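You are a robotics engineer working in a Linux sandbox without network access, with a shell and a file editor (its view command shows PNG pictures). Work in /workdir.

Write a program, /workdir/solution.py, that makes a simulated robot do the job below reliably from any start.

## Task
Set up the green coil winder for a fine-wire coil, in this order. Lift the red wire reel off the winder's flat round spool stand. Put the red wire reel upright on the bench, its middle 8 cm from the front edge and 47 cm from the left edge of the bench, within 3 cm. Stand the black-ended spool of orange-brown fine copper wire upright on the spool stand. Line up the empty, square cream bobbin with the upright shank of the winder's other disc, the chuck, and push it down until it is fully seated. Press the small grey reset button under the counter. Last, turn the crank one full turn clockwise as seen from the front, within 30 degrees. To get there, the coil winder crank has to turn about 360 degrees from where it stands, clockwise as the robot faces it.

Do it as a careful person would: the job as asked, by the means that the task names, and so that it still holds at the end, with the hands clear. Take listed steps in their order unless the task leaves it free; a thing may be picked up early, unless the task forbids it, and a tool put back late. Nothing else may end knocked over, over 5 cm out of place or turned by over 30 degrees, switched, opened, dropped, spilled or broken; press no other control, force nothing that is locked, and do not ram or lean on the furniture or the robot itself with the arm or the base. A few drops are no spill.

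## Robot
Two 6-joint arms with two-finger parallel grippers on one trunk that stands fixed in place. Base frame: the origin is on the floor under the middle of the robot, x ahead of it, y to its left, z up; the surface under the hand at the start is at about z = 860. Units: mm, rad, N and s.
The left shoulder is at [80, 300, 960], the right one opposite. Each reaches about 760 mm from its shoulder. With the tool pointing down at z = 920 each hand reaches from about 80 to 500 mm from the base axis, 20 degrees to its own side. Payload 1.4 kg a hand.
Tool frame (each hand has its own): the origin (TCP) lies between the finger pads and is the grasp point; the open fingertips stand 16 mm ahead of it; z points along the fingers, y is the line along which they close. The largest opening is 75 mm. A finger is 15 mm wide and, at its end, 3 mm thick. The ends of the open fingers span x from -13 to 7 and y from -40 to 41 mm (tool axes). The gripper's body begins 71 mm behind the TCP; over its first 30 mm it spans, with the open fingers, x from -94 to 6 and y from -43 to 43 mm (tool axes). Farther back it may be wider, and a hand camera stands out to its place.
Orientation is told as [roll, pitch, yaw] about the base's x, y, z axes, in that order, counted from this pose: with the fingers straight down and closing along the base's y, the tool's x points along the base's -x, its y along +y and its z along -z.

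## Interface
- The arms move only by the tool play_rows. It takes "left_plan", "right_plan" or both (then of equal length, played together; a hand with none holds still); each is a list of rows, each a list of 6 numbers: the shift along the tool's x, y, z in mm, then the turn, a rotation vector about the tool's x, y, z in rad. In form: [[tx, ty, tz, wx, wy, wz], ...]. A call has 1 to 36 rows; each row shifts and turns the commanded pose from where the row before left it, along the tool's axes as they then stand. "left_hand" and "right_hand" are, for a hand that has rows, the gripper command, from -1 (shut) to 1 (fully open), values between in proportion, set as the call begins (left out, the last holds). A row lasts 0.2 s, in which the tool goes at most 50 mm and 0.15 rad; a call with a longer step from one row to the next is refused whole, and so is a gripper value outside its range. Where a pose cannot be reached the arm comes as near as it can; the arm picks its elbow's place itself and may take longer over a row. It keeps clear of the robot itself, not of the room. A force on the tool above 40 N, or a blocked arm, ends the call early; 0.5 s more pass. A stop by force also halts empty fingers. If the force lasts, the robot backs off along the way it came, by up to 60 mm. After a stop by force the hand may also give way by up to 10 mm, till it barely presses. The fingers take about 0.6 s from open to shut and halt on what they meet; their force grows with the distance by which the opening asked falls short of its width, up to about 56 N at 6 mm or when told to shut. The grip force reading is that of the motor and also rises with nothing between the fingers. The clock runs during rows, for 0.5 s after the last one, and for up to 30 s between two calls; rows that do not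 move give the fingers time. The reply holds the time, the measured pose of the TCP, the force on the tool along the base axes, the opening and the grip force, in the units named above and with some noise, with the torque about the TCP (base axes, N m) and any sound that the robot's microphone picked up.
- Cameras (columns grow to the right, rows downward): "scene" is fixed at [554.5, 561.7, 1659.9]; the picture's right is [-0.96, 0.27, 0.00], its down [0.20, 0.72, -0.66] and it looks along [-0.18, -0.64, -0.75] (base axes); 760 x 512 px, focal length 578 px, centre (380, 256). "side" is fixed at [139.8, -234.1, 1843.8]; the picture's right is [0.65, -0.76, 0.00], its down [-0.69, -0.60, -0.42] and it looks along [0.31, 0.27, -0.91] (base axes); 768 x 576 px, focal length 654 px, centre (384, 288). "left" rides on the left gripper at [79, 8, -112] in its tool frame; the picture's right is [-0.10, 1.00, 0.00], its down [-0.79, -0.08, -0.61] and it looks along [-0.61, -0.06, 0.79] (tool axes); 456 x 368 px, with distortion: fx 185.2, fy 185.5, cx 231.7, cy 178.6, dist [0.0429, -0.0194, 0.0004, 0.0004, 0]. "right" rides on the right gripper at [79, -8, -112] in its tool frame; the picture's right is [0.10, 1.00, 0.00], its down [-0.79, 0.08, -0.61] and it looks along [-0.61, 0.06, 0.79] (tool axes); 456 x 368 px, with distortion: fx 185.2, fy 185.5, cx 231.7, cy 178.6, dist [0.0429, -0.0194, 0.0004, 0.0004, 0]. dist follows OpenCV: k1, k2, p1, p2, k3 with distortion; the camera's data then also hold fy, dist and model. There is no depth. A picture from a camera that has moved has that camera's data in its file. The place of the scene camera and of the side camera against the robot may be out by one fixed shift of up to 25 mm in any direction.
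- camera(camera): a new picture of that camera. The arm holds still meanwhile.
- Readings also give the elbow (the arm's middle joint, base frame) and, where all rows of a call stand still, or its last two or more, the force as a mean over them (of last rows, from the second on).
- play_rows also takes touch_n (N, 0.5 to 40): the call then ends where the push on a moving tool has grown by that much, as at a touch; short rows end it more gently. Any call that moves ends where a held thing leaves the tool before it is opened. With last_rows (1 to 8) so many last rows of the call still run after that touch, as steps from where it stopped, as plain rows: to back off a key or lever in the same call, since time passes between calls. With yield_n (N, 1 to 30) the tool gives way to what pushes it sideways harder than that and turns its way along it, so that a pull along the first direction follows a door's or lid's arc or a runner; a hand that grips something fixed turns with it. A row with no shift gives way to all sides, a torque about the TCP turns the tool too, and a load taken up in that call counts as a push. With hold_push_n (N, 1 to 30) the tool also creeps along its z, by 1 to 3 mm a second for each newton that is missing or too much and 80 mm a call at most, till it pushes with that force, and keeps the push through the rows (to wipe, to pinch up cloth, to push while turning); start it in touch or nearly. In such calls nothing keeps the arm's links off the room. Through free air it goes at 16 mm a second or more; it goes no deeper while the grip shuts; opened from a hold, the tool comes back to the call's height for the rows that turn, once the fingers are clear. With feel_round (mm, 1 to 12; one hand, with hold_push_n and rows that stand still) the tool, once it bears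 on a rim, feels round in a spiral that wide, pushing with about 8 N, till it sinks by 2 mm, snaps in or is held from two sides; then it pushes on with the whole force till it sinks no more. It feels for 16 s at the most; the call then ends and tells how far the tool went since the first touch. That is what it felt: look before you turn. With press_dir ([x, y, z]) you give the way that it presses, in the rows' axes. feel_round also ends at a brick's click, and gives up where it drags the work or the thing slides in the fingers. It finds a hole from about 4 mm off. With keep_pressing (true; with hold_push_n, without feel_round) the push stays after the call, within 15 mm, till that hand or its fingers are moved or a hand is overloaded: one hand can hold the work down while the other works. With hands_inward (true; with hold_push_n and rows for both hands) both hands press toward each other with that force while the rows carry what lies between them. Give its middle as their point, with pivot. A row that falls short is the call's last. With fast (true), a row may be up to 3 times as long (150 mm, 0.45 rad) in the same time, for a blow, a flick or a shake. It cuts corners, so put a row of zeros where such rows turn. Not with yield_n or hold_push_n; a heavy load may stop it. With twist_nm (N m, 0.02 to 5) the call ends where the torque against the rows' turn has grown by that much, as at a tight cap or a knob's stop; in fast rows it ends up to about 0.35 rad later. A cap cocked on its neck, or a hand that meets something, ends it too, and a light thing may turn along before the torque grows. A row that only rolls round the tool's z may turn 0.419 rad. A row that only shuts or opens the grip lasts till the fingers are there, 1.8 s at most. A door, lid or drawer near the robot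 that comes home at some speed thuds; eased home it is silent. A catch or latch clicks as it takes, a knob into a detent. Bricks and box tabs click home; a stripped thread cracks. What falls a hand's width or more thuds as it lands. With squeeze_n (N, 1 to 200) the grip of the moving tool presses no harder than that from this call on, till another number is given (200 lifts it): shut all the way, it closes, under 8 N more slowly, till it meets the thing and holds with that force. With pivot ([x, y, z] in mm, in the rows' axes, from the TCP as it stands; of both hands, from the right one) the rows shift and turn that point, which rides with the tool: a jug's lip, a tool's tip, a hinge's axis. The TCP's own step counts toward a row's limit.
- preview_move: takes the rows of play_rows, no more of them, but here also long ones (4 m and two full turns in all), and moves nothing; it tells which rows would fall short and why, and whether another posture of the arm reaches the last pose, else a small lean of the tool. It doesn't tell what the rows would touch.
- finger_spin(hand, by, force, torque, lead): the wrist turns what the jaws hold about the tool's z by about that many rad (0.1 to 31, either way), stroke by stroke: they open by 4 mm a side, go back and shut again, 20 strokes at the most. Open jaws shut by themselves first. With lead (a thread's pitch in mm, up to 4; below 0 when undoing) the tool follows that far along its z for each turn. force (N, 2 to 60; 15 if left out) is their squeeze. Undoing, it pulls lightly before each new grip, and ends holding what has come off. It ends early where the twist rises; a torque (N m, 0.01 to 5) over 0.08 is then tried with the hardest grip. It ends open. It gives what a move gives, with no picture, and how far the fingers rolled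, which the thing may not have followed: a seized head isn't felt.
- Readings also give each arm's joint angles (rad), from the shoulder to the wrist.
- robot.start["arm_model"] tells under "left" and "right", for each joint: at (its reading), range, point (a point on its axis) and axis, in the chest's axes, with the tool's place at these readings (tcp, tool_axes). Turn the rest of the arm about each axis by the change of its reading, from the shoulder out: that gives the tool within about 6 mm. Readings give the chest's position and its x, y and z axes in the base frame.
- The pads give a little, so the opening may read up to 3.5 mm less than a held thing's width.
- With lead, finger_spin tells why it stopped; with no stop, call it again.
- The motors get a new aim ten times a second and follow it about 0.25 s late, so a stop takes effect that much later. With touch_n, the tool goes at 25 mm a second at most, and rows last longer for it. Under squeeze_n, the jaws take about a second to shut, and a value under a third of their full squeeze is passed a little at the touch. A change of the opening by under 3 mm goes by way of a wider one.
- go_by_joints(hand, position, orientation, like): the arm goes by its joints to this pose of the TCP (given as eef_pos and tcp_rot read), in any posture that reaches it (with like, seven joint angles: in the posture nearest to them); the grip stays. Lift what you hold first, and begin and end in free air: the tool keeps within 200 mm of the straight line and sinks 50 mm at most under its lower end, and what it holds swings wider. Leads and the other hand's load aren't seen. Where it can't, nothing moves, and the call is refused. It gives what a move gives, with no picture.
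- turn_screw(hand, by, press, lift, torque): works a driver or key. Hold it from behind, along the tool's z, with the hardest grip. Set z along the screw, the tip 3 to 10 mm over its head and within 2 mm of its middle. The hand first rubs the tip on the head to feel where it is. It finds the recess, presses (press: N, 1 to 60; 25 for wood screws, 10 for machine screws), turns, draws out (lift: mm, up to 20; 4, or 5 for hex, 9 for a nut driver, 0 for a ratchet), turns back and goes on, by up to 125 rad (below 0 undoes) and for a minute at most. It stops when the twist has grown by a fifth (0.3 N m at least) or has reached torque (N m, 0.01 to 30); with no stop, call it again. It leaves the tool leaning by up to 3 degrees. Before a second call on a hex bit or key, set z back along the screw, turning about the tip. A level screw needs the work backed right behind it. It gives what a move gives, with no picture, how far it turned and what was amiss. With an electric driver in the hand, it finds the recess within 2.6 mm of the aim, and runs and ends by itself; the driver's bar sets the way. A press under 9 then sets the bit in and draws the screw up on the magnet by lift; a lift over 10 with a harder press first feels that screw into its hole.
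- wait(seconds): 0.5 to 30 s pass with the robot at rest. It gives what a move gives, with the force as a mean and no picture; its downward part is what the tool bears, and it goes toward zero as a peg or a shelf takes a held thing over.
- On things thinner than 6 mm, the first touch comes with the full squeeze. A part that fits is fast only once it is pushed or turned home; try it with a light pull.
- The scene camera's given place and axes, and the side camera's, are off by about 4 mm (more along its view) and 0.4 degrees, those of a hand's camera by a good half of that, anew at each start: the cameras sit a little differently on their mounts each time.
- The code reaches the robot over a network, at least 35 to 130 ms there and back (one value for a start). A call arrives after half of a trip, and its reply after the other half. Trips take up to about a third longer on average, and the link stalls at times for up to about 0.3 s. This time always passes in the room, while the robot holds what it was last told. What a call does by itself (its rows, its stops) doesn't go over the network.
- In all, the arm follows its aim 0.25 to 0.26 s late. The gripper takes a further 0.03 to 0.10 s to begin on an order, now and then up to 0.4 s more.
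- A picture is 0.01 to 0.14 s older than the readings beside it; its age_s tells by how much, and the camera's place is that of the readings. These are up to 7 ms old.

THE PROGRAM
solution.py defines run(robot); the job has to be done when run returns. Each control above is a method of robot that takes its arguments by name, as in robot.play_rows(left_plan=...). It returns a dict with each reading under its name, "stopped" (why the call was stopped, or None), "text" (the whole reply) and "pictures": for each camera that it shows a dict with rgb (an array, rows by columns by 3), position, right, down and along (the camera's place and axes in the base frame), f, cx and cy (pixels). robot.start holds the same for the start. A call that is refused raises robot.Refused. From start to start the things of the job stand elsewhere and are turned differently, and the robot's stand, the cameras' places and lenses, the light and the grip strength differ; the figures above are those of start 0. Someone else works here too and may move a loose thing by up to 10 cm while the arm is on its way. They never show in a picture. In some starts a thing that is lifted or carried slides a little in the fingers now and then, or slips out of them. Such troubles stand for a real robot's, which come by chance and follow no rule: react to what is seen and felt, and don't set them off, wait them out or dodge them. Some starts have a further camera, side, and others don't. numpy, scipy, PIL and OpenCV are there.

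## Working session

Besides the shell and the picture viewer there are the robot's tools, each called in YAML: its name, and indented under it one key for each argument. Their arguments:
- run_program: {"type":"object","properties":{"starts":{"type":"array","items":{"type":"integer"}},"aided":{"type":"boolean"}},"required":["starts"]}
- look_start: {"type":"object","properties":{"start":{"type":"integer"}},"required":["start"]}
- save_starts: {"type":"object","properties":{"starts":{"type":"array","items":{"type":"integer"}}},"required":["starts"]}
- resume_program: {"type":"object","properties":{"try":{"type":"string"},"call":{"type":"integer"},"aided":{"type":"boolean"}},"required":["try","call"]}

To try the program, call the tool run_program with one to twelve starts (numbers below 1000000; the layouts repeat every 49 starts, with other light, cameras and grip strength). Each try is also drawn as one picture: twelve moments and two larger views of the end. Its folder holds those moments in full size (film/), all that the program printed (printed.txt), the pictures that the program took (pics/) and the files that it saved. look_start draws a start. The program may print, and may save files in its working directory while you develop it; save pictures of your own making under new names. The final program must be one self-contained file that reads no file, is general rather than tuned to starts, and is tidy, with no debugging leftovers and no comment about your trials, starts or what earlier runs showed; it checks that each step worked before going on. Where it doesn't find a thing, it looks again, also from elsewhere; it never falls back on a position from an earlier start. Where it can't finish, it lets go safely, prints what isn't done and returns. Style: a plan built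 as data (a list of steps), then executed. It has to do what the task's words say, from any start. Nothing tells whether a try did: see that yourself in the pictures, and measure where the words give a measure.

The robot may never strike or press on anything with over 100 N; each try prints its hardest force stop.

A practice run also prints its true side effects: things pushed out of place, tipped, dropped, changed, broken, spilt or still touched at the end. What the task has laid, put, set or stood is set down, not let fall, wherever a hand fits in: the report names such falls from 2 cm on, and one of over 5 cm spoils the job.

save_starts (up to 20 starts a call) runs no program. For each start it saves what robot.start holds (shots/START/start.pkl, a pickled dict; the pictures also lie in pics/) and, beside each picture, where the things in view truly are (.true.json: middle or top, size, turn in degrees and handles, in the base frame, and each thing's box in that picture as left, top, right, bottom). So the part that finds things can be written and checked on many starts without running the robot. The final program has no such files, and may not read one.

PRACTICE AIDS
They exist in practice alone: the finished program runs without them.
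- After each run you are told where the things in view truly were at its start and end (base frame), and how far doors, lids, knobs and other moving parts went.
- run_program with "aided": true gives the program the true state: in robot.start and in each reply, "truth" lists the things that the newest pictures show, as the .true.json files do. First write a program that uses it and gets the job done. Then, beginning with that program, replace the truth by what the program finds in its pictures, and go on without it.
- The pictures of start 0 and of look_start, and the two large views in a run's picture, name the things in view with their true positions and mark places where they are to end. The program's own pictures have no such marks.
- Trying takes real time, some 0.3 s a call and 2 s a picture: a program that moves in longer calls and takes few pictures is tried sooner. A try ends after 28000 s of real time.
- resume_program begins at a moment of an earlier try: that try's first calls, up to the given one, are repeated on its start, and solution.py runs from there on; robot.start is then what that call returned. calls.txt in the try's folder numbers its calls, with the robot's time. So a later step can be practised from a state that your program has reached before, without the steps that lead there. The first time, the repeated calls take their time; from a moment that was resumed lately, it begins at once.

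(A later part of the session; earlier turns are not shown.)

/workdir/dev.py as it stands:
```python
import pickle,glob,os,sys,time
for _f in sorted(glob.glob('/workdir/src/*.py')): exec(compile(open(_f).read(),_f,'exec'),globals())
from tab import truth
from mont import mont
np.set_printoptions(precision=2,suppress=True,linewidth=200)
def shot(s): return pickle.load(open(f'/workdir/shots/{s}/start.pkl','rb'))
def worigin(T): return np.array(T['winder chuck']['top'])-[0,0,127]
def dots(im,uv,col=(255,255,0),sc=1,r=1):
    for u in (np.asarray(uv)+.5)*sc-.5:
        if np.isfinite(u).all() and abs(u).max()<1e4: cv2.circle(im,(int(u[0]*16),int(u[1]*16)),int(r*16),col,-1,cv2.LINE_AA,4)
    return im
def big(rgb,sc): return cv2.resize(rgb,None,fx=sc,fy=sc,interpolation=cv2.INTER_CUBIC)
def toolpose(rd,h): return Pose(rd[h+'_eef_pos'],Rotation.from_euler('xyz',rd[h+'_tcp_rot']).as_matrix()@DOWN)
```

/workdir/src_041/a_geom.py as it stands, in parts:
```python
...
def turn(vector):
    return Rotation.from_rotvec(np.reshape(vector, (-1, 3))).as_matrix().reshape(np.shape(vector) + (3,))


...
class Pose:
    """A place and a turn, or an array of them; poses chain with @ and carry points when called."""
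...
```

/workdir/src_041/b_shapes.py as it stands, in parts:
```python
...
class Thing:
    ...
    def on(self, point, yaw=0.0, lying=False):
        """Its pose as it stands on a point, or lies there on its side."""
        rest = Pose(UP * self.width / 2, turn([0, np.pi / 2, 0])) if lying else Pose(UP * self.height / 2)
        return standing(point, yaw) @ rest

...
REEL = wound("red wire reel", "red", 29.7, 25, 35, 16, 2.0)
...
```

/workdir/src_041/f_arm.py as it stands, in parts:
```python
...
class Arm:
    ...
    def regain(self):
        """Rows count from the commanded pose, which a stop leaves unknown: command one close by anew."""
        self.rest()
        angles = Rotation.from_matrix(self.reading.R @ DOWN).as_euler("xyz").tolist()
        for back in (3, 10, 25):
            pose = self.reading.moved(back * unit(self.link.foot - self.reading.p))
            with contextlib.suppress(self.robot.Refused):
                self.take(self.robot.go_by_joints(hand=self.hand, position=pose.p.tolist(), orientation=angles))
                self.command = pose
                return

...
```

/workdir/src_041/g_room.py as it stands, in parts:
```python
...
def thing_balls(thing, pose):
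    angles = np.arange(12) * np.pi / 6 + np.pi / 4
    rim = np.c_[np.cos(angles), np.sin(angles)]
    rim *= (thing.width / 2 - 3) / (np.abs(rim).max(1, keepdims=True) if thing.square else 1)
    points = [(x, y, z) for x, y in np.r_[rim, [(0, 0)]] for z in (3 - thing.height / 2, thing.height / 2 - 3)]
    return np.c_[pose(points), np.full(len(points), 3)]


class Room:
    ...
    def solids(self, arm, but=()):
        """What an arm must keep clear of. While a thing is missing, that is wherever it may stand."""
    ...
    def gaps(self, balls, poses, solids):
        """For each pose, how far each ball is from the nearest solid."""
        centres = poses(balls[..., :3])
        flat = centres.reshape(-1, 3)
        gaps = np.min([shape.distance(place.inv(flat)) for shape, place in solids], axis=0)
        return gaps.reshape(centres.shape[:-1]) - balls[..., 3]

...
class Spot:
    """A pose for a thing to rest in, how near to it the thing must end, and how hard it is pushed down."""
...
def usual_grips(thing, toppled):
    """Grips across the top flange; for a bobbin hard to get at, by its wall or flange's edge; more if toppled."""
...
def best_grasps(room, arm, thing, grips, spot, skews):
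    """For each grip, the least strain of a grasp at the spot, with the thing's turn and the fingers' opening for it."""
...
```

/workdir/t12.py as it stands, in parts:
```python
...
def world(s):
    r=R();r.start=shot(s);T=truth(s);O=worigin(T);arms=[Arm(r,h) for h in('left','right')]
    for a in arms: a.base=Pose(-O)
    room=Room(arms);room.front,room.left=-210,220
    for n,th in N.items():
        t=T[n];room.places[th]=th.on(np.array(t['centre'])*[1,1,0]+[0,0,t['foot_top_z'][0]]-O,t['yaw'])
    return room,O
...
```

run_program:
  starts: [264,265,266,267,268,269,270,271,272,273,274,275]

```text
start 264: the program ran to its end; ended at 346 s after 193 calls; force stops 0; side effects: none; picture: runs/042_start264/film.png
truly, at the start (base frame, mm): insulated wire reel middle [524.0, -106.0, 1001.0], turned -28.0 degrees; fine copper wire spool middle [375.0, 177.0, 885.0], turned -23.0 degrees; winder spool stand top [560.0, -105.0, 984.0], turned -90.0 degrees; coil bobbin middle [607.0, 224.0, 882.0], turned -61.0 degrees; winder chuck top [540.0, 30.0, 987.0], turned -90.0 degrees; coil winder reset button middle [457.0, 35.0, 898.0], slid to -0.0 (shut 0.0, open 3.0); coil winder crank middle [425.0, -90.0, 899.0], turned to -0.0 degrees (shut 0.0, open 360.0); new field coil middle [440.0, -374.0, 876.0], turned -90.0 degrees; winding bench left drawer middle [534.0, -250.0, 743.0], slid to 0.0 (shut 0.0, open 386.0); varnish brush middle [540.0, -484.0, 867.0], turned -170.0 degrees; varnish tin middle [600.0, -374.0, 890.0], turned -90.0 degrees; coil winder spindle middle [540.0, 30.0, 986.0], turned to 0.0 degrees (shut 0.0, open 360.0)
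truly, at the end (base frame, mm): insulated wire reel middle [407.0, -218.0, 877.0], turned -34.0 degrees; fine copper wire spool middle [557.0, -106.0, 1009.0], turned -37.0 degrees; winder spool stand top [560.0, -105.0, 984.0], turned -90.0 degrees; coil bobbin middle [542.0, 29.0, 1009.0], turned -90.0 degrees; winder chuck top [540.0, 30.0, 987.0], turned -91.0 degrees; coil winder reset button middle [457.0, 35.0, 898.0], slid to -0.0 (shut 0.0, open 3.0); coil winder crank middle [425.0, -90.0, 899.0], turned to 359.9 degrees (shut 0.0, open 360.0); new field coil middle [440.0, -374.0, 876.0], turned -90.0 degrees; varnish brush middle [540.0, -484.0, 867.0], turned -170.0 degrees; varnish tin middle [600.0, -374.0, 890.0], turned -90.0 degrees; coil winder spindle middle [540.0, 30.0, 986.0], turned to 2879.0 degrees (shut 0.0, open 360.0); winding bench left drawer middle [534.0, -250.0, 743.0], slid to 0.0 (shut 0.0, open 386.0)
truly, parts that move: coil winder reset button slides from 0 (shut) to 3 (open) mm: -0 at the start, -0 to 3 on the way, -0 at the end; coil winder crank turns from 0 (shut) to 360 (open) degrees: -0 at the start, -0.1 to 359.9 on the way, 359.9 at the end; winding bench left drawer slides from 0 (shut) to 386 (open) mm: 0 at the start, 0 to 0 on the way, 0 at the end; coil winder spindle turns from 0 (shut) to 360 (open) degrees: 0 at the start, -0.6 to 2879 on the way, 2879 at the end
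Trouble: the right arm was stopped: stopped in row 9 (right hand): the held thing left the tool; the commanded pose is now the measured one.
Trouble: the right arm was stopped: stopped in row 7 (right hand): the held thing left the tool; the commanded pose is now the measured one.
The winder is set up.

start 265: the program ran to its end; ended at 335 s after 173 calls; force stops 0; side effects: none; picture: runs/042_start265/film.png
truly, at the start (base frame, mm): insulated wire reel middle [594.0, -48.0, 1001.0], turned 130.0 degrees; fine copper wire spool middle [420.0, 251.0, 885.0], turned -11.0 degrees; winder spool stand top [610.0, -55.0, 984.0], turned -90.0 degrees; coil bobbin middle [652.0, 261.0, 882.0], turned -143.0 degrees; winder chuck top [590.0, 80.0, 987.0], turned -90.0 degrees; coil winder reset button middle [507.0, 85.0, 898.0], slid to -0.0 (shut 0.0, open 3.0); coil winder crank middle [475.0, -40.0, 899.0], turned to -0.0 degrees (shut 0.0, open 360.0); new field coil middle [524.0, -370.0, 876.0], turned -90.0 degrees; winding bench left drawer middle [584.0, -200.0, 743.0], slid to 0.0 (shut 0.0, open 386.0); varnish brush middle [624.0, -480.0, 867.0], turned -170.0 degrees; varnish tin middle [684.0, -370.0, 890.0], turned -90.0 degrees; coil winder spindle middle [590.0, 80.0, 986.0], turned to 0.0 degrees (shut 0.0, open 360.0)
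truly, at the end (base frame, mm): insulated wire reel middle [465.0, -169.0, 877.0], turned 130.0 degrees; fine copper wire spool middle [606.0, -57.0, 1009.0], turned 2.0 degrees; winder spool stand top [610.0, -55.0, 984.0], turned -90.0 degrees; coil bobbin middle [591.0, 79.0, 1009.0], turned -80.0 degrees; winder chuck top [590.0, 80.0, 987.0], turned -78.0 degrees; coil winder reset button middle [507.0, 85.0, 898.0], slid to -0.0 (shut 0.0, open 3.0); coil winder crank middle [475.0, -39.0, 899.0], turned to 361.5 degrees (shut 0.0, open 360.0); new field coil middle [524.0, -370.0, 876.0], turned -90.0 degrees; coil winder spindle middle [590.0, 80.0, 986.0], turned to 2891.8 degrees (shut 0.0, open 360.0); varnish brush middle [624.0, -480.0, 867.0], turned -170.0 degrees
truly, parts that move: coil winder reset button slides from 0 (shut) to 3 (open) mm: -0 at the start, -0 to 3 on the way, -0 at the end; coil winder crank turns from 0 (shut) to 360 (open) degrees: -0 at the start, -0.1 to 361.5 on the way, 361.5 at the end; winding bench left drawer slides from 0 (shut) to 386 (open) mm: 0 at the start, 0 to 0 on the way, 0 at the end; coil winder spindle turns from 0 (shut) to 360 (open) degrees: 0 at the start, -0.9 to 2891.8 on the way, 2891.8 at the end
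Trouble: the right arm was stopped: stopped in row 12 (right hand): the held thing left the tool; the commanded pose is now the measured one.
The winder is set up.

start 266: the program ran to its end; ended at 261 s after 146 calls; force stops 0; side effects: none; picture: runs/042_start266/film.png
truly, at the start (base frame, mm): insulated wire reel middle [616.0, -139.0, 1001.0], turned -95.0 degrees; fine copper wire spool middle [436.0, 18.0, 885.0], turned 105.0 degrees; winder spool stand top [610.0, -155.0, 984.0], turned -90.0 degrees; coil bobbin middle [664.0, 168.0, 882.0], turned 160.0 degrees; winder chuck top [590.0, -20.0, 987.0], turned -90.0 degrees; coil winder crank middle [475.0, -140.0, 899.0], turned to -0.0 degrees (shut 0.0, open 360.0); new field coil middle [490.0, -422.0, 876.0], turned -90.0 degrees; winding bench left drawer middle [584.0, -300.0, 743.0], slid to 0.0 (shut 0.0, open 386.0); varnish tin middle [650.0, -422.0, 890.0], turned -90.0 degrees; varnish brush middle [590.0, -532.0, 867.0], turned -170.0 degrees; coil winder spindle middle [590.0, -20.0, 986.0], turned to 0.0 degrees (shut 0.0, open 360.0)
truly, at the end (base frame, mm): insulated wire reel middle [461.0, -270.0, 877.0], turned -102.0 degrees; fine copper wire spool middle [609.0, -155.0, 1009.0], turned 90.0 degrees; winder spool stand top [610.0, -155.0, 984.0], turned -90.0 degrees; coil bobbin middle [592.0, -21.0, 1009.0], turned -162.0 degrees; winder chuck top [590.0, -20.0, 987.0], turned -72.0 degrees; coil winder reset button middle [507.0, -15.0, 898.0], slid to -0.0 (shut 0.0, open 3.0); coil winder crank middle [475.0, -139.0, 899.0], turned to 362.3 degrees (shut 0.0, open 360.0); new field coil middle [490.0, -422.0, 876.0], turned -90.0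 degrees; varnish brush middle [590.0, -532.0, 867.0], turned -170.0 degrees; varnish tin middle [650.0, -422.0, 890.0], turned -90.0 degrees; blue component cabinet valves drawer middle [157.0, 753.0, 1021.0], slid to -0.0 (shut 0.0, open 125.0); blue component cabinet motors six volt drawer middle [157.0, 753.0, 1096.0], slid to -0.0 (shut 0.0, open 125.0); winding bench left drawer middle [584.0, -300.0, 743.0], slid to 0.0 (shut 0.0, open 386.0); blue component cabinet tuners drawer middle [157.0, 753.0, 1171.0], slid to 0.0 (shut 0.0, open 125.0); coil winder spindle middle [590.0, -20.0, 986.0], turned to 2898.4 degrees (shut 0.0, open 360.0)
truly, parts that move: coil winder crank turns from 0 (shut) to 360 (open) degrees: -0 at the start, -0.1 to 362.3 on the way, 362.3 at the end; winding bench left drawer slides from 0 (shut) to 386 (open) mm: 0 at the start, 0 to 0 on the way, 0 at the end; coil winder spindle turns from 0 (shut) to 360 (open) degrees: 0 at the start, -0.8 to 2898.4 on the way, 2898.4 at the end; blue component cabinet valves drawer slides from 0 (shut) to 125 (open) mm: -0 at the start, -0 to -0 on the way, -0 at the end; blue component cabinet motors six volt drawer slides from 0 (shut) to 125 (open) mm: -0 at the start, -0 to -0 on the way, -0 at the end; blue component cabinet tuners drawer slides from 0 (shut) to 125 (open) mm: 0 at the start, 0 to 0 on the way, 0 at the end; coil winder reset button slides from 0 (shut) to 3 (open) mm: -0 at the start, -0 to 3 on the way, -0 at the end
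The winder is set up.

start 267: the program ran to its end; ended at 272 s after 143 calls; force stops 0; side effects: none; picture: runs/042_start267/film.png
truly, at the start (base frame, mm): insulated wire reel middle [613.0, -2.0, 1001.0], turned -32.0 degrees; fine copper wire spool middle [475.0, 154.0, 885.0], turned -129.0 degrees; winder spool stand top [610.0, -55.0, 984.0], turned -90.0 degrees; coil bobbin middle [581.0, 222.0, 882.0], turned 136.0 degrees; winder chuck top [590.0, 80.0, 987.0], turned -90.0 degrees; coil winder reset button middle [507.0, 85.0, 898.0], slid to -0.0 (shut 0.0, open 3.0); coil winder crank middle [475.0, -40.0, 899.0], turned to -0.0 degrees (shut 0.0, open 360.0); new field coil middle [490.0, -318.0, 876.0], turned -90.0 degrees; varnish brush middle [590.0, -428.0, 867.0], turned -170.0 degrees; winding bench left drawer middle [584.0, -200.0, 743.0], slid to 0.0 (shut 0.0, open 386.0); varnish tin middle [650.0, -318.0, 890.0], turned -90.0 degrees; coil winder spindle middle [590.0, 80.0, 986.0], turned to 0.0 degrees (shut 0.0, open 360.0)
truly, at the end (base frame, mm): insulated wire reel middle [460.0, -171.0, 877.0], turned -39.0 degrees; fine copper wire spool middle [610.0, -55.0, 1009.0], turned -122.0 degrees; winder spool stand top [610.0, -55.0, 984.0], turned -90.0 degrees; coil bobbin middle [590.0, 79.0, 1009.0], turned -129.0 degrees; winder chuck top [590.0, 80.0, 987.0], turned -40.0 degrees; coil winder reset button middle [507.0, 85.0, 898.0], slid to -0.0 (shut 0.0, open 3.0); coil winder crank middle [475.0, -36.0, 900.0], turned to 366.2 degrees (shut 0.0, open 360.0); new field coil middle [490.0, -318.0, 876.0], turned -90.0 degrees; varnish brush middle [590.0, -428.0, 867.0], turned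 -170.0 degrees; varnish tin middle [650.0, -318.0, 890.0], turned -90.0 degrees; coil winder spindle middle [590.0, 80.0, 986.0], turned to 2930.0 degrees (shut 0.0, open 360.0); winding bench left drawer middle [584.0, -200.0, 743.0], slid to 0.0 (shut 0.0, open 386.0)
truly, parts that move: coil winder reset button slides from 0 (shut) to 3 (open) mm: -0 at the start, -0 to 3 on the way, -0 at the end; coil winder crank turns from 0 (shut) to 360 (open) degrees: -0 at the start, -0.1 to 366.2 on the way, 366.2 at the end; winding bench left drawer slides from 0 (shut) to 386 (open) mm: 0 at the start, 0 to 0 on the way, 0 at the end; coil winder spindle turns from 0 (shut) to 360 (open) degrees: 0 at the start, -0.7 to 2930 on the way, 2930 at the end
The winder is set up.

start 268: the program ran to its end; ended at 270 s after 146 calls; force stops 0; side effects: none; picture: runs/042_start268/film.png
truly, at the start (base frame, mm): insulated wire reel middle [611.0, -35.0, 1001.0], turned 46.0 degrees; winding bench top [710.0, -700.0, 860.0], turned -90.0 degrees; fine copper wire spool middle [475.0, 140.0, 885.0], turned 84.0 degrees; winder spool stand top [610.0, -55.0, 984.0], turned -90.0 degrees; coil bobbin middle [744.0, 205.0, 882.0], turned -128.0 degrees; winder chuck top [590.0, 80.0, 987.0], turned -90.0 degrees; coil winder reset button middle [507.0, 85.0, 898.0], slid to -0.0 (shut 0.0, open 3.0); coil winder crank middle [475.0, -40.0, 899.0], turned to -0.0 degrees (shut 0.0, open 360.0); new field coil middle [518.0, -370.0, 876.0], turned -90.0 degrees; winding bench left drawer middle [584.0, -200.0, 743.0], slid to 0.0 (shut 0.0, open 386.0); varnish brush middle [618.0, -480.0, 867.0], turned -170.0 degrees; varnish tin middle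 [678.0, -370.0, 890.0], turned -90.0 degrees; coil winder spindle middle [590.0, 80.0, 986.0], turned to 0.0 degrees (shut 0.0, open 360.0)
truly, at the end (base frame, mm): insulated wire reel middle [456.0, -169.0, 877.0], turned 38.0 degrees; winding bench top [710.0, -700.0, 860.0], turned -90.0 degrees; fine copper wire spool middle [608.0, -57.0, 1009.0], turned 92.0 degrees; winder spool stand top [610.0, -55.0, 984.0], turned -90.0 degrees; coil bobbin middle [591.0, 81.0, 1009.0], turned -65.0 degrees; winder chuck top [590.0, 80.0, 987.0], turned -66.0 degrees; coil winder reset button middle [507.0, 85.0, 898.0], slid to -0.0 (shut 0.0, open 3.0); coil winder crank middle [475.0, -38.0, 899.0], turned to 363.0 degrees (shut 0.0, open 360.0); new field coil middle [518.0, -370.0, 876.0], turned -90.0 degrees; varnish brush middle [618.0, -480.0, 867.0], turned -170.0 degrees; coil winder spindle middle [590.0, 80.0, 986.0], turned to 2904.0 degrees (shut 0.0, open 360.0); varnish tin middle [678.0, -370.0, 890.0], turned -90.0 degrees
truly, parts that move: coil winder reset button slides from 0 (shut) to 3 (open) mm: -0 at the start, -0 to 3 on the way, -0 at the end; coil winder crank turns from 0 (shut) to 360 (open) degrees: -0 at the start, -0.4 to 363 on the way, 363 at the end; winding bench left drawer slides from 0 (shut) to 386 (open) mm: 0 at the start, 0 to 0 on the way, 0 at the end; coil winder spindle turns from 0 (shut) to 360 (open) degrees: 0 at the start, -3.1 to 2904 on the way, 2904 at the end
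The winder is set up.

start 269: the program ran to its end; ended at 262 s after 150 calls; force stops 0; side effects: none; picture: runs/042_start269/film.png
truly, at the start (base frame, mm): insulated wire reel middle [569.0, -103.0, 1001.0], turned -81.0 degrees; fine copper wire spool middle [421.0, 53.0, 885.0], turned -28.0 degrees; winder spool stand top [560.0, -105.0, 984.0], turned -90.0 degrees; coil bobbin middle [555.0, 217.0, 882.0], turned -93.0 degrees; winder chuck top [540.0, 30.0, 987.0], turned -90.0 degrees; coil winder reset button middle [457.0, 35.0, 898.0], slid to -0.0 (shut 0.0, open 3.0); coil winder crank middle [425.0, -90.0, 899.0], turned to -0.0 degrees (shut 0.0, open 360.0); new field coil middle [440.0, -386.0, 876.0], turned -90.0 degrees; winding bench left drawer middle [534.0, -250.0, 743.0], slid to 0.0 (shut 0.0, open 386.0); varnish tin middle [600.0, -386.0, 890.0], turned -90.0 degrees; varnish brush middle [540.0, -496.0, 867.0], turned -170.0 degrees; coil winder spindle middle [540.0, 30.0, 986.0], turned to 0.0 degrees (shut 0.0, open 360.0)
truly, at the end (base frame, mm): insulated wire reel middle [408.0, -217.0, 877.0], turned -74.0 degrees; fine copper wire spool middle [559.0, -105.0, 1009.0], turned -35.0 degrees; winder spool stand top [560.0, -105.0, 984.0], turned -90.0 degrees; coil bobbin middle [542.0, 29.0, 1009.0], turned -85.0 degrees; winder chuck top [540.0, 30.0, 987.0], turned -85.0 degrees; coil winder reset button middle [457.0, 35.0, 898.0], slid to -0.0 (shut 0.0, open 3.0); coil winder crank middle [425.0, -90.0, 899.0], turned to 360.7 degrees (shut 0.0, open 360.0); new field coil middle [440.0, -386.0, 876.0], turned -90.0 degrees; varnish brush middle [540.0, -496.0, 867.0], turned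 -170.0 degrees; varnish tin middle [600.0, -386.0, 890.0], turned -90.0 degrees; coil winder spindle middle [540.0, 30.0, 986.0], turned to 2885.4 degrees (shut 0.0, open 360.0); winding bench left drawer middle [534.0, -250.0, 743.0], slid to 0.0 (shut 0.0, open 386.0)
truly, parts that move: coil winder reset button slides from 0 (shut) to 3 (open) mm: -0 at the start, -0 to 3 on the way, -0 at the end; coil winder crank turns from 0 (shut) to 360 (open) degrees: -0 at the start, -0.1 to 360.7 on the way, 360.7 at the end; winding bench left drawer slides from 0 (shut) to 386 (open) mm: 0 at the start, 0 to 0 on the way, 0 at the end; coil winder spindle turns from 0 (shut) to 360 (open) degrees: 0 at the start, -1.1 to 2885.4 on the way, 2885.4 at the end
The winder is set up.

start 270: the program ran to its end; ended at 263 s after 153 calls; force stops 0; side effects: none; picture: runs/042_start270/film.png
truly, at the start (base frame, mm): insulated wire reel middle [615.0, -17.0, 1001.0], turned 93.0 degrees; fine copper wire spool middle [438.0, 288.0, 885.0], turned -172.0 degrees; winder spool stand top [610.0, -5.0, 984.0], turned -90.0 degrees; coil bobbin middle [568.0, 293.0, 882.0], turned -97.0 degrees; winder chuck top [590.0, 130.0, 987.0], turned -90.0 degrees; coil winder reset button middle [507.0, 135.0, 898.0], slid to -0.0 (shut 0.0, open 3.0); coil winder crank middle [475.0, 10.0, 899.0], turned to -0.0 degrees (shut 0.0, open 360.0); new field coil middle [434.0, -320.0, 876.0], turned -90.0 degrees; varnish brush middle [534.0, -430.0, 867.0], turned -170.0 degrees; varnish tin middle [594.0, -320.0, 890.0], turned -90.0 degrees; coil winder spindle middle [590.0, 130.0, 986.0], turned to 0.0 degrees (shut 0.0, open 360.0); winding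 bench left drawer middle [584.0, -150.0, 743.0], slid to 0.0 (shut 0.0, open 386.0)
truly, at the end (base frame, mm): insulated wire reel middle [459.0, -120.0, 877.0], turned 100.0 degrees; fine copper wire spool middle [614.0, -7.0, 1009.0], turned 174.0 degrees; winder spool stand top [610.0, -5.0, 984.0], turned -90.0 degrees; coil bobbin middle [591.0, 129.0, 1009.0], turned -115.0 degrees; winder chuck top [590.0, 130.0, 987.0], turned -116.0 degrees; coil winder reset button middle [507.0, 135.0, 898.0], slid to -0.0 (shut 0.0, open 3.0); coil winder crank middle [475.0, 8.0, 899.0], turned to 356.8 degrees (shut 0.0, open 360.0); new field coil middle [434.0, -320.0, 876.0], turned -90.0 degrees; varnish brush middle [534.0, -430.0, 867.0], turned -170.0 degrees; varnish tin middle [594.0, -320.0, 890.0], turned -90.0 degrees; coil winder spindle middle [590.0, 130.0, 986.0], turned to 2854.2 degrees (shut 0.0, open 360.0)
truly, parts that move: coil winder reset button slides from 0 (shut) to 3 (open) mm: -0 at the start, -0 to 3 on the way, -0 at the end; coil winder crank turns from 0 (shut) to 360 (open) degrees: -0 at the start, -0.5 to 356.8 on the way, 356.8 at the end; coil winder spindle turns from 0 (shut) to 360 (open) degrees: 0 at the start, -4 to 2854.2 on the way, 2854.2 at the end; winding bench left drawer slides from 0 (shut) to 386 (open) mm: 0 at the start, 0 to 0 on the way, 0 at the end
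The winder is set up.

start 271: the program ran to its end; ended at 340 s after 181 calls; force stops 0; side effects: none; picture: runs/042_start271/film.png
truly, at the start (base frame, mm): insulated wire reel middle [616.0, -169.0, 1001.0], turned -129.0 degrees; fine copper wire spool middle [429.0, 151.0, 885.0], turned -19.0 degrees; winder spool stand top [610.0, -155.0, 984.0], turned -90.0 degrees; coil bobbin middle [569.0, 165.0, 882.0], turned -170.0 degrees; winder chuck top [590.0, -20.0, 987.0], turned -90.0 degrees; coil winder reset button middle [507.0, -15.0, 898.0], slid to -0.0 (shut 0.0, open 3.0); coil winder crank middle [475.0, -140.0, 899.0], turned to -0.0 degrees (shut 0.0, open 360.0); new field coil middle [518.0, -470.0, 876.0], turned -90.0 degrees; winding bench left drawer middle [584.0, -300.0, 743.0], slid to 0.0 (shut 0.0, open 386.0); varnish tin middle [678.0, -470.0, 890.0], turned -90.0 degrees; varnish brush middle [618.0, -580.0, 867.0], turned -170.0 degrees; coil winder spindle middle [590.0, -20.0, 986.0], turned to 0.0 degrees (shut 0.0, open 360.0)
truly, at the end (base frame, mm): insulated wire reel middle [457.0, -270.0, 877.0], turned -133.0 degrees; fine copper wire spool middle [607.0, -155.0, 1009.0], turned -37.0 degrees; winder spool stand top [610.0, -155.0, 984.0], turned -90.0 degrees; coil bobbin middle [590.0, -19.0, 1009.0], turned -180.0 degrees; winder chuck top [590.0, -20.0, 987.0], turned -92.0 degrees; coil winder reset button middle [507.0, -15.0, 898.0], slid to -0.0 (shut 0.0, open 3.0); coil winder crank middle [475.0, -140.0, 899.0], turned to 359.8 degrees (shut 0.0, open 360.0); new field coil middle [518.0, -470.0, 876.0], turned -90.0 degrees; winding bench left drawer middle [584.0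, -300.0, 743.0], slid to 0.0 (shut 0.0, open 386.0); coil winder spindle middle [590.0, -20.0, 986.0], turned to 2878.5 degrees (shut 0.0, open 360.0)
truly, parts that move: coil winder reset button slides from 0 (shut) to 3 (open) mm: -0 at the start, -0 to 3 on the way, -0 at the end; coil winder crank turns from 0 (shut) to 360 (open) degrees: -0 at the start, -0.2 to 359.8 on the way, 359.8 at the end; winding bench left drawer slides from 0 (shut) to 386 (open) mm: 0 at the start, 0 to 0 on the way, 0 at the end; coil winder spindle turns from 0 (shut) to 360 (open) degrees: 0 at the start, -1.4 to 2878.5 on the way, 2878.5 at the end
Trouble: the right arm was stopped: stopped in row 7 (right hand): the held thing left the tool; the commanded pose is now the measured one.
Trouble: the right arm was stopped: stopped in row 8 (right hand): the held thing left the tool; the commanded pose is now the measured one.
The winder is set up.

start 272: the program ran to its end; ended at 265 s after 152 calls; force stops 0; side effects: none; picture: runs/042_start272/film.png
truly, at the start (base frame, mm): insulated wire reel middle [626.0, -108.0, 1001.0], turned 124.0 degrees; fine copper wire spool middle [444.0, 183.0, 885.0], turned -123.0 degrees; winder spool stand top [610.0, -105.0, 984.0], turned -90.0 degrees; coil bobbin middle [579.0, 166.0, 882.0], turned -136.0 degrees; winder chuck top [590.0, 30.0, 987.0], turned -90.0 degrees; coil winder reset button middle [507.0, 35.0, 898.0], slid to -0.0 (shut 0.0, open 3.0); coil winder crank middle [475.0, -90.0, 899.0], turned to -0.0 degrees (shut 0.0, open 360.0); new field coil middle [490.0, -386.0, 876.0], turned -90.0 degrees; winding bench left drawer middle [584.0, -250.0, 743.0], slid to 0.0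 (shut 0.0, open 386.0); varnish tin middle [650.0, -386.0, 890.0], turned -90.0 degrees; varnish brush middle [590.0, -496.0, 867.0], turned -170.0 degrees; coil winder spindle middle [590.0, 30.0, 986.0], turned to 0.0 degrees (shut 0.0, open 360.0)
truly, at the end (base frame, mm): insulated wire reel middle [460.0, -218.0, 877.0], turned 80.0 degrees; winding bench top [710.0, -750.0, 860.0], turned -90.0 degrees; fine copper wire spool middle [609.0, -105.0, 1009.0], turned -131.0 degrees; winder spool stand top [610.0, -105.0, 984.0], turned -90.0 degrees; coil bobbin middle [592.0, 30.0, 1009.0], turned -66.0 degrees; winder chuck top [590.0, 30.0, 987.0], turned -66.0 degrees; coil winder reset button middle [507.0, 35.0, 898.0], slid to -0.0 (shut 0.0, open 3.0); coil winder crank middle [475.0, -88.0, 899.0], turned to 363.0 degrees (shut 0.0, open 360.0); new field coil middle [490.0, -386.0, 876.0], turned -90.0 degrees; varnish brush middle [590.0, -496.0, 867.0], turned -170.0 degrees; varnish tin middle [650.0, -386.0, 890.0], turned -90.0 degrees; coil winder spindle middle [590.0, 30.0, 986.0], turned to 2903.9 degrees (shut 0.0, open 360.0); winding bench left drawer middle [584.0, -250.0, 743.0], slid to 0.0 (shut 0.0, open 386.0)
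truly, parts that move: coil winder reset button slides from 0 (shut) to 3 (open) mm: -0 at the start, -0 to 3 on the way, -0 at the end; coil winder crank turns from 0 (shut) to 360 (open) degrees: -0 at the start, -0 to 363 on the way, 363 at the end; winding bench left drawer slides from 0 (shut) to 386 (open) mm: 0 at the start, 0 to 0 on the way, 0 at the end; coil winder spindle turns from 0 (shut) to 360 (open) degrees: 0 at the start, -0.3 to 2903.9 on the way, 2903.9 at the end
The winder is set up.

start 273: the program ran to its end; ended at 256 s after 142 calls; force stops 0; side effects: none; picture: runs/042_start273/film.png
truly, at the start (base frame, mm): insulated wire reel middle [606.0, -37.0, 1001.0], turned -156.0 degrees; fine copper wire spool middle [512.0, 269.0, 885.0], turned 86.0 degrees; winder spool stand top [610.0, -55.0, 984.0], turned -90.0 degrees; coil bobbin middle [705.0, 201.0, 882.0], turned 100.0 degrees; winder chuck top [590.0, 80.0, 987.0], turned -90.0 degrees; coil winder reset button middle [507.0, 85.0, 898.0], slid to -0.0 (shut 0.0, open 3.0); coil winder crank middle [475.0, -40.0, 899.0], turned to -0.0 degrees (shut 0.0, open 360.0); new field coil middle [529.0, -370.0, 876.0], turned -90.0 degrees; winding bench left drawer middle [584.0, -200.0, 743.0], slid to 0.0 (shut 0.0, open 386.0); varnish brush middle [629.0, -480.0, 867.0], turned -170.0 degrees; varnish tin middle [689.0, -370.0, 890.0], turned -90.0 degrees; coil winder spindle middle [590.0, 80.0, 986.0], turned to 0.0 degrees (shut 0.0, open 360.0)
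truly, at the end (base frame, mm): insulated wire reel middle [455.0, -171.0, 877.0], turned -157.0 degrees; fine copper wire spool middle [609.0, -54.0, 1009.0], turned 56.0 degrees; winder spool stand top [610.0, -55.0, 984.0], turned -90.0 degrees; coil bobbin middle [590.0, 78.0, 1009.0], turned 120.0 degrees; winder chuck top [590.0, 80.0, 987.0], turned -61.0 degrees; coil winder reset button middle [507.0, 85.0, 898.0], slid to -0.0 (shut 0.0, open 3.0); coil winder crank middle [475.0, -38.0, 899.0], turned to 363.6 degrees (shut 0.0, open 360.0); new field coil middle [529.0, -370.0, 876.0], turned -90.0 degrees; coil winder spindle middle [590.0, 80.0, 986.0], turned to 2909.0 degrees (shut 0.0, open 360.0); varnish brush middle [629.0, -480.0, 867.0], turned -170.0 degrees; varnish tin middle [689.0, -370.0, 890.0], turned -90.0 degrees
truly, parts that move: coil winder reset button slides from 0 (shut) to 3 (open) mm: -0 at the start, -0 to 3 on the way, -0 at the end; coil winder crank turns from 0 (shut) to 360 (open) degrees: -0 at the start, -0 to 363.6 on the way, 363.6 at the end; winding bench left drawer slides from 0 (shut) to 386 (open) mm: 0 at the start, 0 to 0 on the way, 0 at the end; coil winder spindle turns from 0 (shut) to 360 (open) degrees: 0 at the start, 0 to 2909 on the way, 2909 at the end
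The winder is set up.

start 274: the program ran to its end; ended at 307 s after 113 calls; force stops 0; side effects: spool tipped; spool was dropped, not set down; insulated wire reel was let fall 14 cm into its place; picture: runs/042_start274/film.png
truly, at the start (base frame, mm): insulated wire reel middle [622.0, -51.0, 1001.0], turned 29.0 degrees; fine copper wire spool middle [473.0, 231.0, 885.0], turned 164.0 degrees; winder spool stand top [610.0, -55.0, 984.0], turned -90.0 degrees; coil bobbin middle [677.0, 212.0, 882.0], turned -7.0 degrees; winder chuck top [590.0, 80.0, 987.0], turned -90.0 degrees; coil winder reset button middle [507.0, 85.0, 898.0], slid to -0.0 (shut 0.0, open 3.0); coil winder crank middle [475.0, -40.0, 899.0], turned to -0.0 degrees (shut 0.0, open 360.0); new field coil middle [537.0, -370.0, 876.0], turned -90.0 degrees; winding bench left drawer middle [584.0, -200.0, 743.0], slid to 0.0 (shut 0.0, open 386.0); varnish brush middle [637.0, -480.0, 867.0], turned -170.0 degrees; varnish tin middle [697.0, -370.0, 890.0], turned -90.0 degrees; coil winder spindle middle [590.0, 80.0, 986.0], turned to 0.0 degrees (shut 0.0, open 360.0)
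truly, at the end (base frame, mm): insulated wire reel middle [471.0, -95.0, 877.0], turned 79.0 degrees; fine copper wire spool middle [473.0, 231.0, 885.0], turned 164.0 degrees; winder spool stand top [610.0, -55.0, 984.0], turned -90.0 degrees; coil bobbin middle [677.0, 212.0, 882.0], turned -7.0 degrees; winder chuck top [590.0, 80.0, 987.0], turned -90.0 degrees; coil winder reset button middle [507.0, 85.0, 898.0], slid to -0.0 (shut 0.0, open 3.0); coil winder crank middle [475.0, -40.0, 899.0], turned to -0.0 degrees (shut 0.0, open 360.0); new field coil middle [537.0, -370.0, 876.0], turned -90.0 degrees; coil winder spindle middle [590.0, 80.0, 986.0], turned to 0.0 degrees (shut 0.0, open 360.0); varnish brush middle [637.0, -480.0, 867.0], turned -170.0 degrees
truly, parts that move: coil winder reset button slides from 0 (shut) to 3 (open) mm: -0 at the start, -0 to -0 on the way, -0 at the end; coil winder crank turns from 0 (shut) to 360 (open) degrees: -0 at the start, -0 to -0 on the way, -0 at the end; winding bench left drawer slides from 0 (shut) to 386 (open) mm: 0 at the start, 0 to 0 on the way, 0 at the end; coil winder spindle turns from 0 (shut) to 360 (open) degrees: 0 at the start, 0 to 0 on the way, 0 at the end
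Trouble: the right arm was stopped: stopped in row 10 (right hand): the held thing left the tool; the commanded pose is now the measured one.
Trouble: no hand can carry the red wire reel to its place.
Trouble: no hand can carry the red wire reel to its place.
Trouble: no hand can carry the red wire reel to its place.
Trouble: no hand can carry the red wire reel to its place.
Trouble: no hand can carry the red wire reel to its place.
Trouble: no hand can carry the red wire reel to its place.
Trouble: no hand can carry the red wire reel to its place.
Trouble: no hand can carry the red wire reel to its place.
Trouble: no hand can carry the red wire reel to its place.
Not done: put the red wire reel on the bench; stand the fine wire spool on the spool stand; seat the bobbin on the chuck; press the reset button; turn the crank one full turn clockwise; take the hands clear and see that all still holds.

start 275: the program ran to its end; ended at 321 s after 176 calls; force stops 0; side effects: none; picture: runs/042_start275/film.png
truly, at the start (base frame, mm): insulated wire reel middle [611.0, 40.0, 1001.0], turned -83.0 degrees; fine copper wire spool middle [517.0, 317.0, 885.0], turned -108.0 degrees; winder spool stand top [610.0, -5.0, 984.0], turned -90.0 degrees; coil bobbin middle [739.0, 315.0, 882.0], turned 130.0 degrees; winder chuck top [590.0, 130.0, 987.0], turned -90.0 degrees; coil winder reset button middle [507.0, 135.0, 898.0], slid to -0.0 (shut 0.0, open 3.0); coil winder crank middle [475.0, 10.0, 899.0], turned to -0.0 degrees (shut 0.0, open 360.0); new field coil middle [537.0, -320.0, 876.0], turned -90.0 degrees; varnish brush middle [637.0, -430.0, 867.0], turned -170.0 degrees; coil winder spindle middle [590.0, 130.0, 986.0],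 turned to 0.0 degrees (shut 0.0, open 360.0); winding bench left drawer middle [584.0, -150.0, 743.0], slid to 0.0 (shut 0.0, open 386.0); varnish tin middle [697.0, -320.0, 890.0], turned -90.0 degrees
truly, at the end (base frame, mm): insulated wire reel middle [454.0, -121.0, 877.0], turned -90.0 degrees; fine copper wire spool middle [608.0, -5.0, 1009.0], turned -125.0 degrees; winder spool stand top [610.0, -5.0, 984.0], turned -90.0 degrees; coil bobbin middle [591.0, 130.0, 1009.0], turned 93.0 degrees; winder chuck top [590.0, 130.0, 987.0], turned -88.0 degrees; coil winder reset button middle [507.0, 135.0, 898.0], slid to -0.0 (shut 0.0, open 3.0); coil winder crank middle [475.0, 10.0, 899.0], turned to 360.2 degrees (shut 0.0, open 360.0); new field coil middle [537.0, -320.0, 876.0], turned -90.0 degrees; coil winder spindle middle [590.0, 130.0, 986.0], turned to 2881.7 degrees (shut 0.0, open 360.0); varnish brush middle [637.0, -430.0, 867.0], turned -170.0 degrees
truly, parts that move: coil winder reset button slides from 0 (shut) to 3 (open) mm: -0 at the start, -0 to 3 on the way, -0 at the end; coil winder crank turns from 0 (shut) to 360 (open) degrees: -0 at the start, -0.9 to 360.2 on the way, 360.2 at the end; coil winder spindle turns from 0 (shut) to 360 (open) degrees: 0 at the start, -7 to 2881.7 on the way, 2881.7 at the end; winding bench left drawer slides from 0 (shut) to 386 (open) mm: 0 at the start, 0 to 0 on the way, 0 at the end
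Trouble: the bobbin slid in the fingers.
The winder is set up.
```

```bash
cd /workdir; ls runs/042_start274/pics | grep png | tr '\n' ' ' | cut -c1-420; cat t64.py | head -30; sed -n 36,60p src/b_shapes.py
```

```text
000_left.png 000_right.png 000_scene.png 000_side.png 006_scene.png 007_side.png 008_scene.png 009_side.png 010_left.png 011_right.png 015_right.png 018_right.png 021_right.png 030_right.png 039_scene.png 040_scene.png 041_side.png 042_left.png 043_scene.png 044_side.png 045_left.png 046_right.png 047_scene.png 048_side.png 049_left.png 050_right.png 051_scene.png 052_side.png 053_left.png 054_right.png 057_left.png 
from t12 import *
cases=pickle.load(open('moved.pkl','rb'));T={t.name:t for t in THINGS}
bad=[i for f in ('mv0.pkl','mv1.pkl') for i,c in pickle.load(open(f,'rb')) if c>20 and cases[i][1]=='bobbin']
todo=[cases[i] for i in sorted(bad)]+[(23,'bobbin',np.array([211,129,22.5]),BOBBIN.on((0,0,0),-128).R)]
def mk(poses,span): return Grip(poses.inv,span+np.zeros(len(poses.p)),np.zeros(len(poses.p)))
tl=np.r_[45:60:5,60:70:2.5]
A=mk(aimed(np.array([(-22,0,z) for z in (18,22) for t in tl]),0,np.tile(tl,2)),50)
def rolled(pitches,side=(0,),head=(0,)):
    L=[(y,h,p,r) for y in side for h in head for p in pitches for r in (-90,90)];y,h,p,r=np.array(L,float).T
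    return mk(aimed(np.c_[0*y-31,y,0*y+21+16*np.sin(np.radians(p))],h,90-p)@Pose(R=turn(np.outer(np.radians(r),UP))),3)
B=rolled((8,12,16));C=rolled((8,12,16),head=(-30,-15,0,15,30))
for s,n,p,R_ in todo:
    th=BOBBIN;room,O=world(s);room.places[REEL]=GOALS[REEL].pose;room.places[SPOOL]=GOALS[SPOOL].pose
    room.places[th]=Pose(p,R_);res=[]
    for g,sk in ((A,np.arange(-24,25,8)),(B,np.zeros(1)),(C,np.zeros(1))):
        c=np.array([best_grasps(room,a,th,g,Spot(room.places[th]),sk)[0] for a in room.arms]).min(0)
        res.append(f'{c.min():5.1f}({c.argmin():2d})')
    print(s,p[:2].round(),round(room.places[th].yaw),round(min(np.linalg.norm((p+O-[80,y,960])) for y in(-300,300))),*res,flush=True)

HUES = {"green": 1, "red": -1, "orange": -1}
CHUCK = np.array([0.0, 0.0, 127.0])
STAND = np.array([20.0, -135.0, 124.0])
BUTTON = np.array([-86.0, 5.0, 38.0])
CRANK_AXLE = np.array([-130.0, -120.0, 75.0])
CRANK_HANDLE = np.array([0.0, 0.0, -50.0])

CRANK = Shape(Drum((31, 0, -50), 9.8, -52.5, axis=0), Drum((33.5, 0, -8), 3.9, -38))
CHUCK_BARS = Shape(*[Block((s * 28, -15.3, 127), (s * 30.6, 15.3, 134)) for s in (-1, 1)],
                   *[Block((-15.3, s * 28, 127), (15.3, s * 30.6, 134)) for s in (-1, 1)])
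FITTINGS = (Drum((20, -135, 121), 47.4, 3), Drum((71, -70, 120), 2.8, 30), Drum((-80, -120, 75), 8.6, -22.6, axis=0),
            *[Drum((20 + a * 33.3, -135 + b * 33.3, 124), 2.1, 16) for a in (-1, 1) for b in (-1, 1)])
WINDER = Shape(
    Block((-79, -189.5, 6.5), (80.3, 69.3, 119.5), "green"),
    Block((-80.2, -189.8, 6.2), (-79.8, 70, 120.3)),
    Block((-80.3, -185.9, 8), (-80.2, 66.3, 116.3), "green"),
    Block((-80.8, -27.3, 60.3), (-80, 38, 91.4)),
    Block((-86, -3, 33), (-80, 13, 43)),
    Drum((0, 0, 121.2), 42, 5.8),
    Drum((0, 0, 127), 7.3, 15),
    *FITTINGS,
)
HOUSING = Shape(Block((-81, -190, 0), (81, 70, 121)), Block((-55, -215, 0), (55, 95, 12)),
                Drum((0, 0, 120), 42, 14), Drum((0, 0, 127), 8, 30), *FITTINGS)
```

View /workdir/runs/042_start274/film.png

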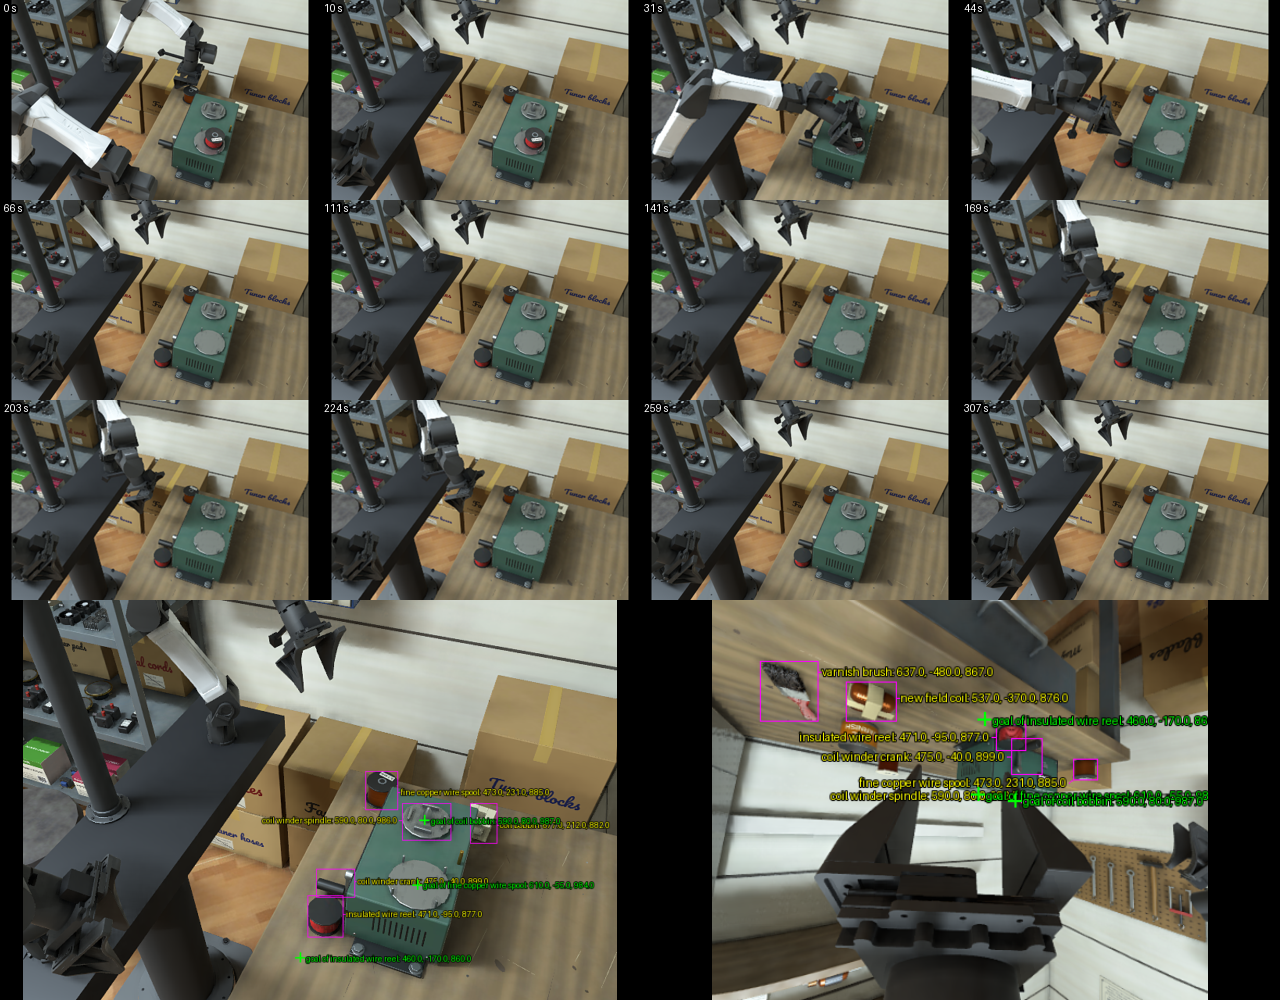

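```bash
cd /workdir && sed -n 1,22p t12.py | cut -c1-230; grep -H go_by runs/042_*/calls.txt | sed 's/runs.042_start//; s/calls.txt//; s/go_by_joints//' | tr '\n' ';'; cat > t76.py <<'E'
from t12 import *
s=int(sys.argv[1]);mode=sys.argv[2]
room,O=world(s);th=REEL
ys=np.arange(-40,-301,-15)
print('    ',*[f'{y:4d}' for y in ys])
for x in (80,40,0,-40,-70,-95,-113,-125,-140,-160,-180):
    row=[]
    for y in ys:
        P=th.on((x,y,0))@Pose(R=turn([np.pi*(mode=='over'),0,0]))
        if room.gaps(thing_balls(th,Pose()),P,room.solids(None,[th,*room.arms])[1:]).min()<0: row.append('   #');continue
        g=usual_grips(th,mode!='up')
        c=min((best_grasps(room,a,th,g,Spot(P),np.zeros(1))[0]+.4*g.dislike).min() for a in room.arms)
        row.append(f'{c:4.0f}')
    print(f'{x:4d}',*row,flush=True)
E
time python t76.py 29 over
```

```text
from dev import *
import warnings;warnings.simplefilter('ignore')
N={'insulated wire reel':REEL,'fine copper wire spool':SPOOL,'coil bobbin':BOBBIN}
class R: pass
def aim_of(P):
    h,b,t=Rotation.from_matrix(P.R@DOWN).as_euler('ZXY',degrees=True);return np.r_[P.p,h,-t,b]
def world(s):
    r=R();r.start=shot(s);T=truth(s);O=worigin(T);arms=[Arm(r,h) for h in('left','right')]
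    for a in arms: a.base=Pose(-O)
    room=Room(arms);room.front,room.left=-210,220
    for n,th in N.items():
        t=T[n];room.places[th]=th.on(np.array(t['centre'])*[1,1,0]+[0,0,t['foot_top_z'][0]]-O,t['yaw'])
    return room,O
GOALS={REEL:Spot(REEL.on((-130,-250,0))),SPOOL:Spot(SPOOL.on(STAND)),BOBBIN:Spot(BOBBIN.on(CHUCK))}
def chain(room,th,goal):
    line=''
    for k in range(4):
        try: l=choose_leg(room,th,[goal])
        except Trouble as e: line+=' FAIL';break
        a,b=aim_of(l.grasp(room.places[th])),aim_of(Pose(l.goal.pose.p,l.leave)@l.grip.pose.inv)
        line+=f' {l.arm.hand[0]}{l.grip.span:.0f}z{l.grip.pose.inv.p[2]:.0f}c{l.cost:.0f}:{a[3]:.0f}/{a[4]:.0f}';room.places[th]=l.goal.pose
        if l.goal is goal: break
264/:36 63.2 s ;264/:55 99.1 s ;265/:58 106.6 s ;271/:26 40.3 s ;271/:67 110.8 s ;274/:27 44.6 s ;      -40  -55  -70  -85 -100 -115 -130 -145 -160 -175 -190 -205 -220 -235 -250 -265 -280 -295
  80    #    #    #    #    #    #    #    #    #    #    #    #    #  inf    1    0    1    2
  40    #    #    #    #    #    #    #    #    #    #    #    #    #    #  inf    0    0    1
   0    #    #    #    #    #    #    #    #    #    #    #    #    #    #    3    0    0    1
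 -40    #    #    #    #    #    #    #    #    #    #    #    #    #    #    2    0    0    1
 -70    #    #    #    #    #    #    #    #    #    #    #    #    #    #    1    0    0    1
 -95    #    #    #    #    #    #    #    #    #    #    #    #    0    0    0    0    1    1
-113    0    0  inf    #    #    #    #    #  inf  inf    0    0    0    0    0    0    0    0
-125    0    0  inf    #    #    #    #    #  inf    2    0    0    0    0    0    0    0    0
-140    0    0    1    #    #    #    #    #    1    1    0    0    0    0    0    0    0    0
-160    0    0    0    #    #    #    #    #    0    0    0    0    0    0    0    0    0    0
-180    0    0    0    0    0    #    #    0    0    0    0    0    0    0    0    0    0    0
real	0m5.113s
user	0m5.238s
sys	0m0.036s
```

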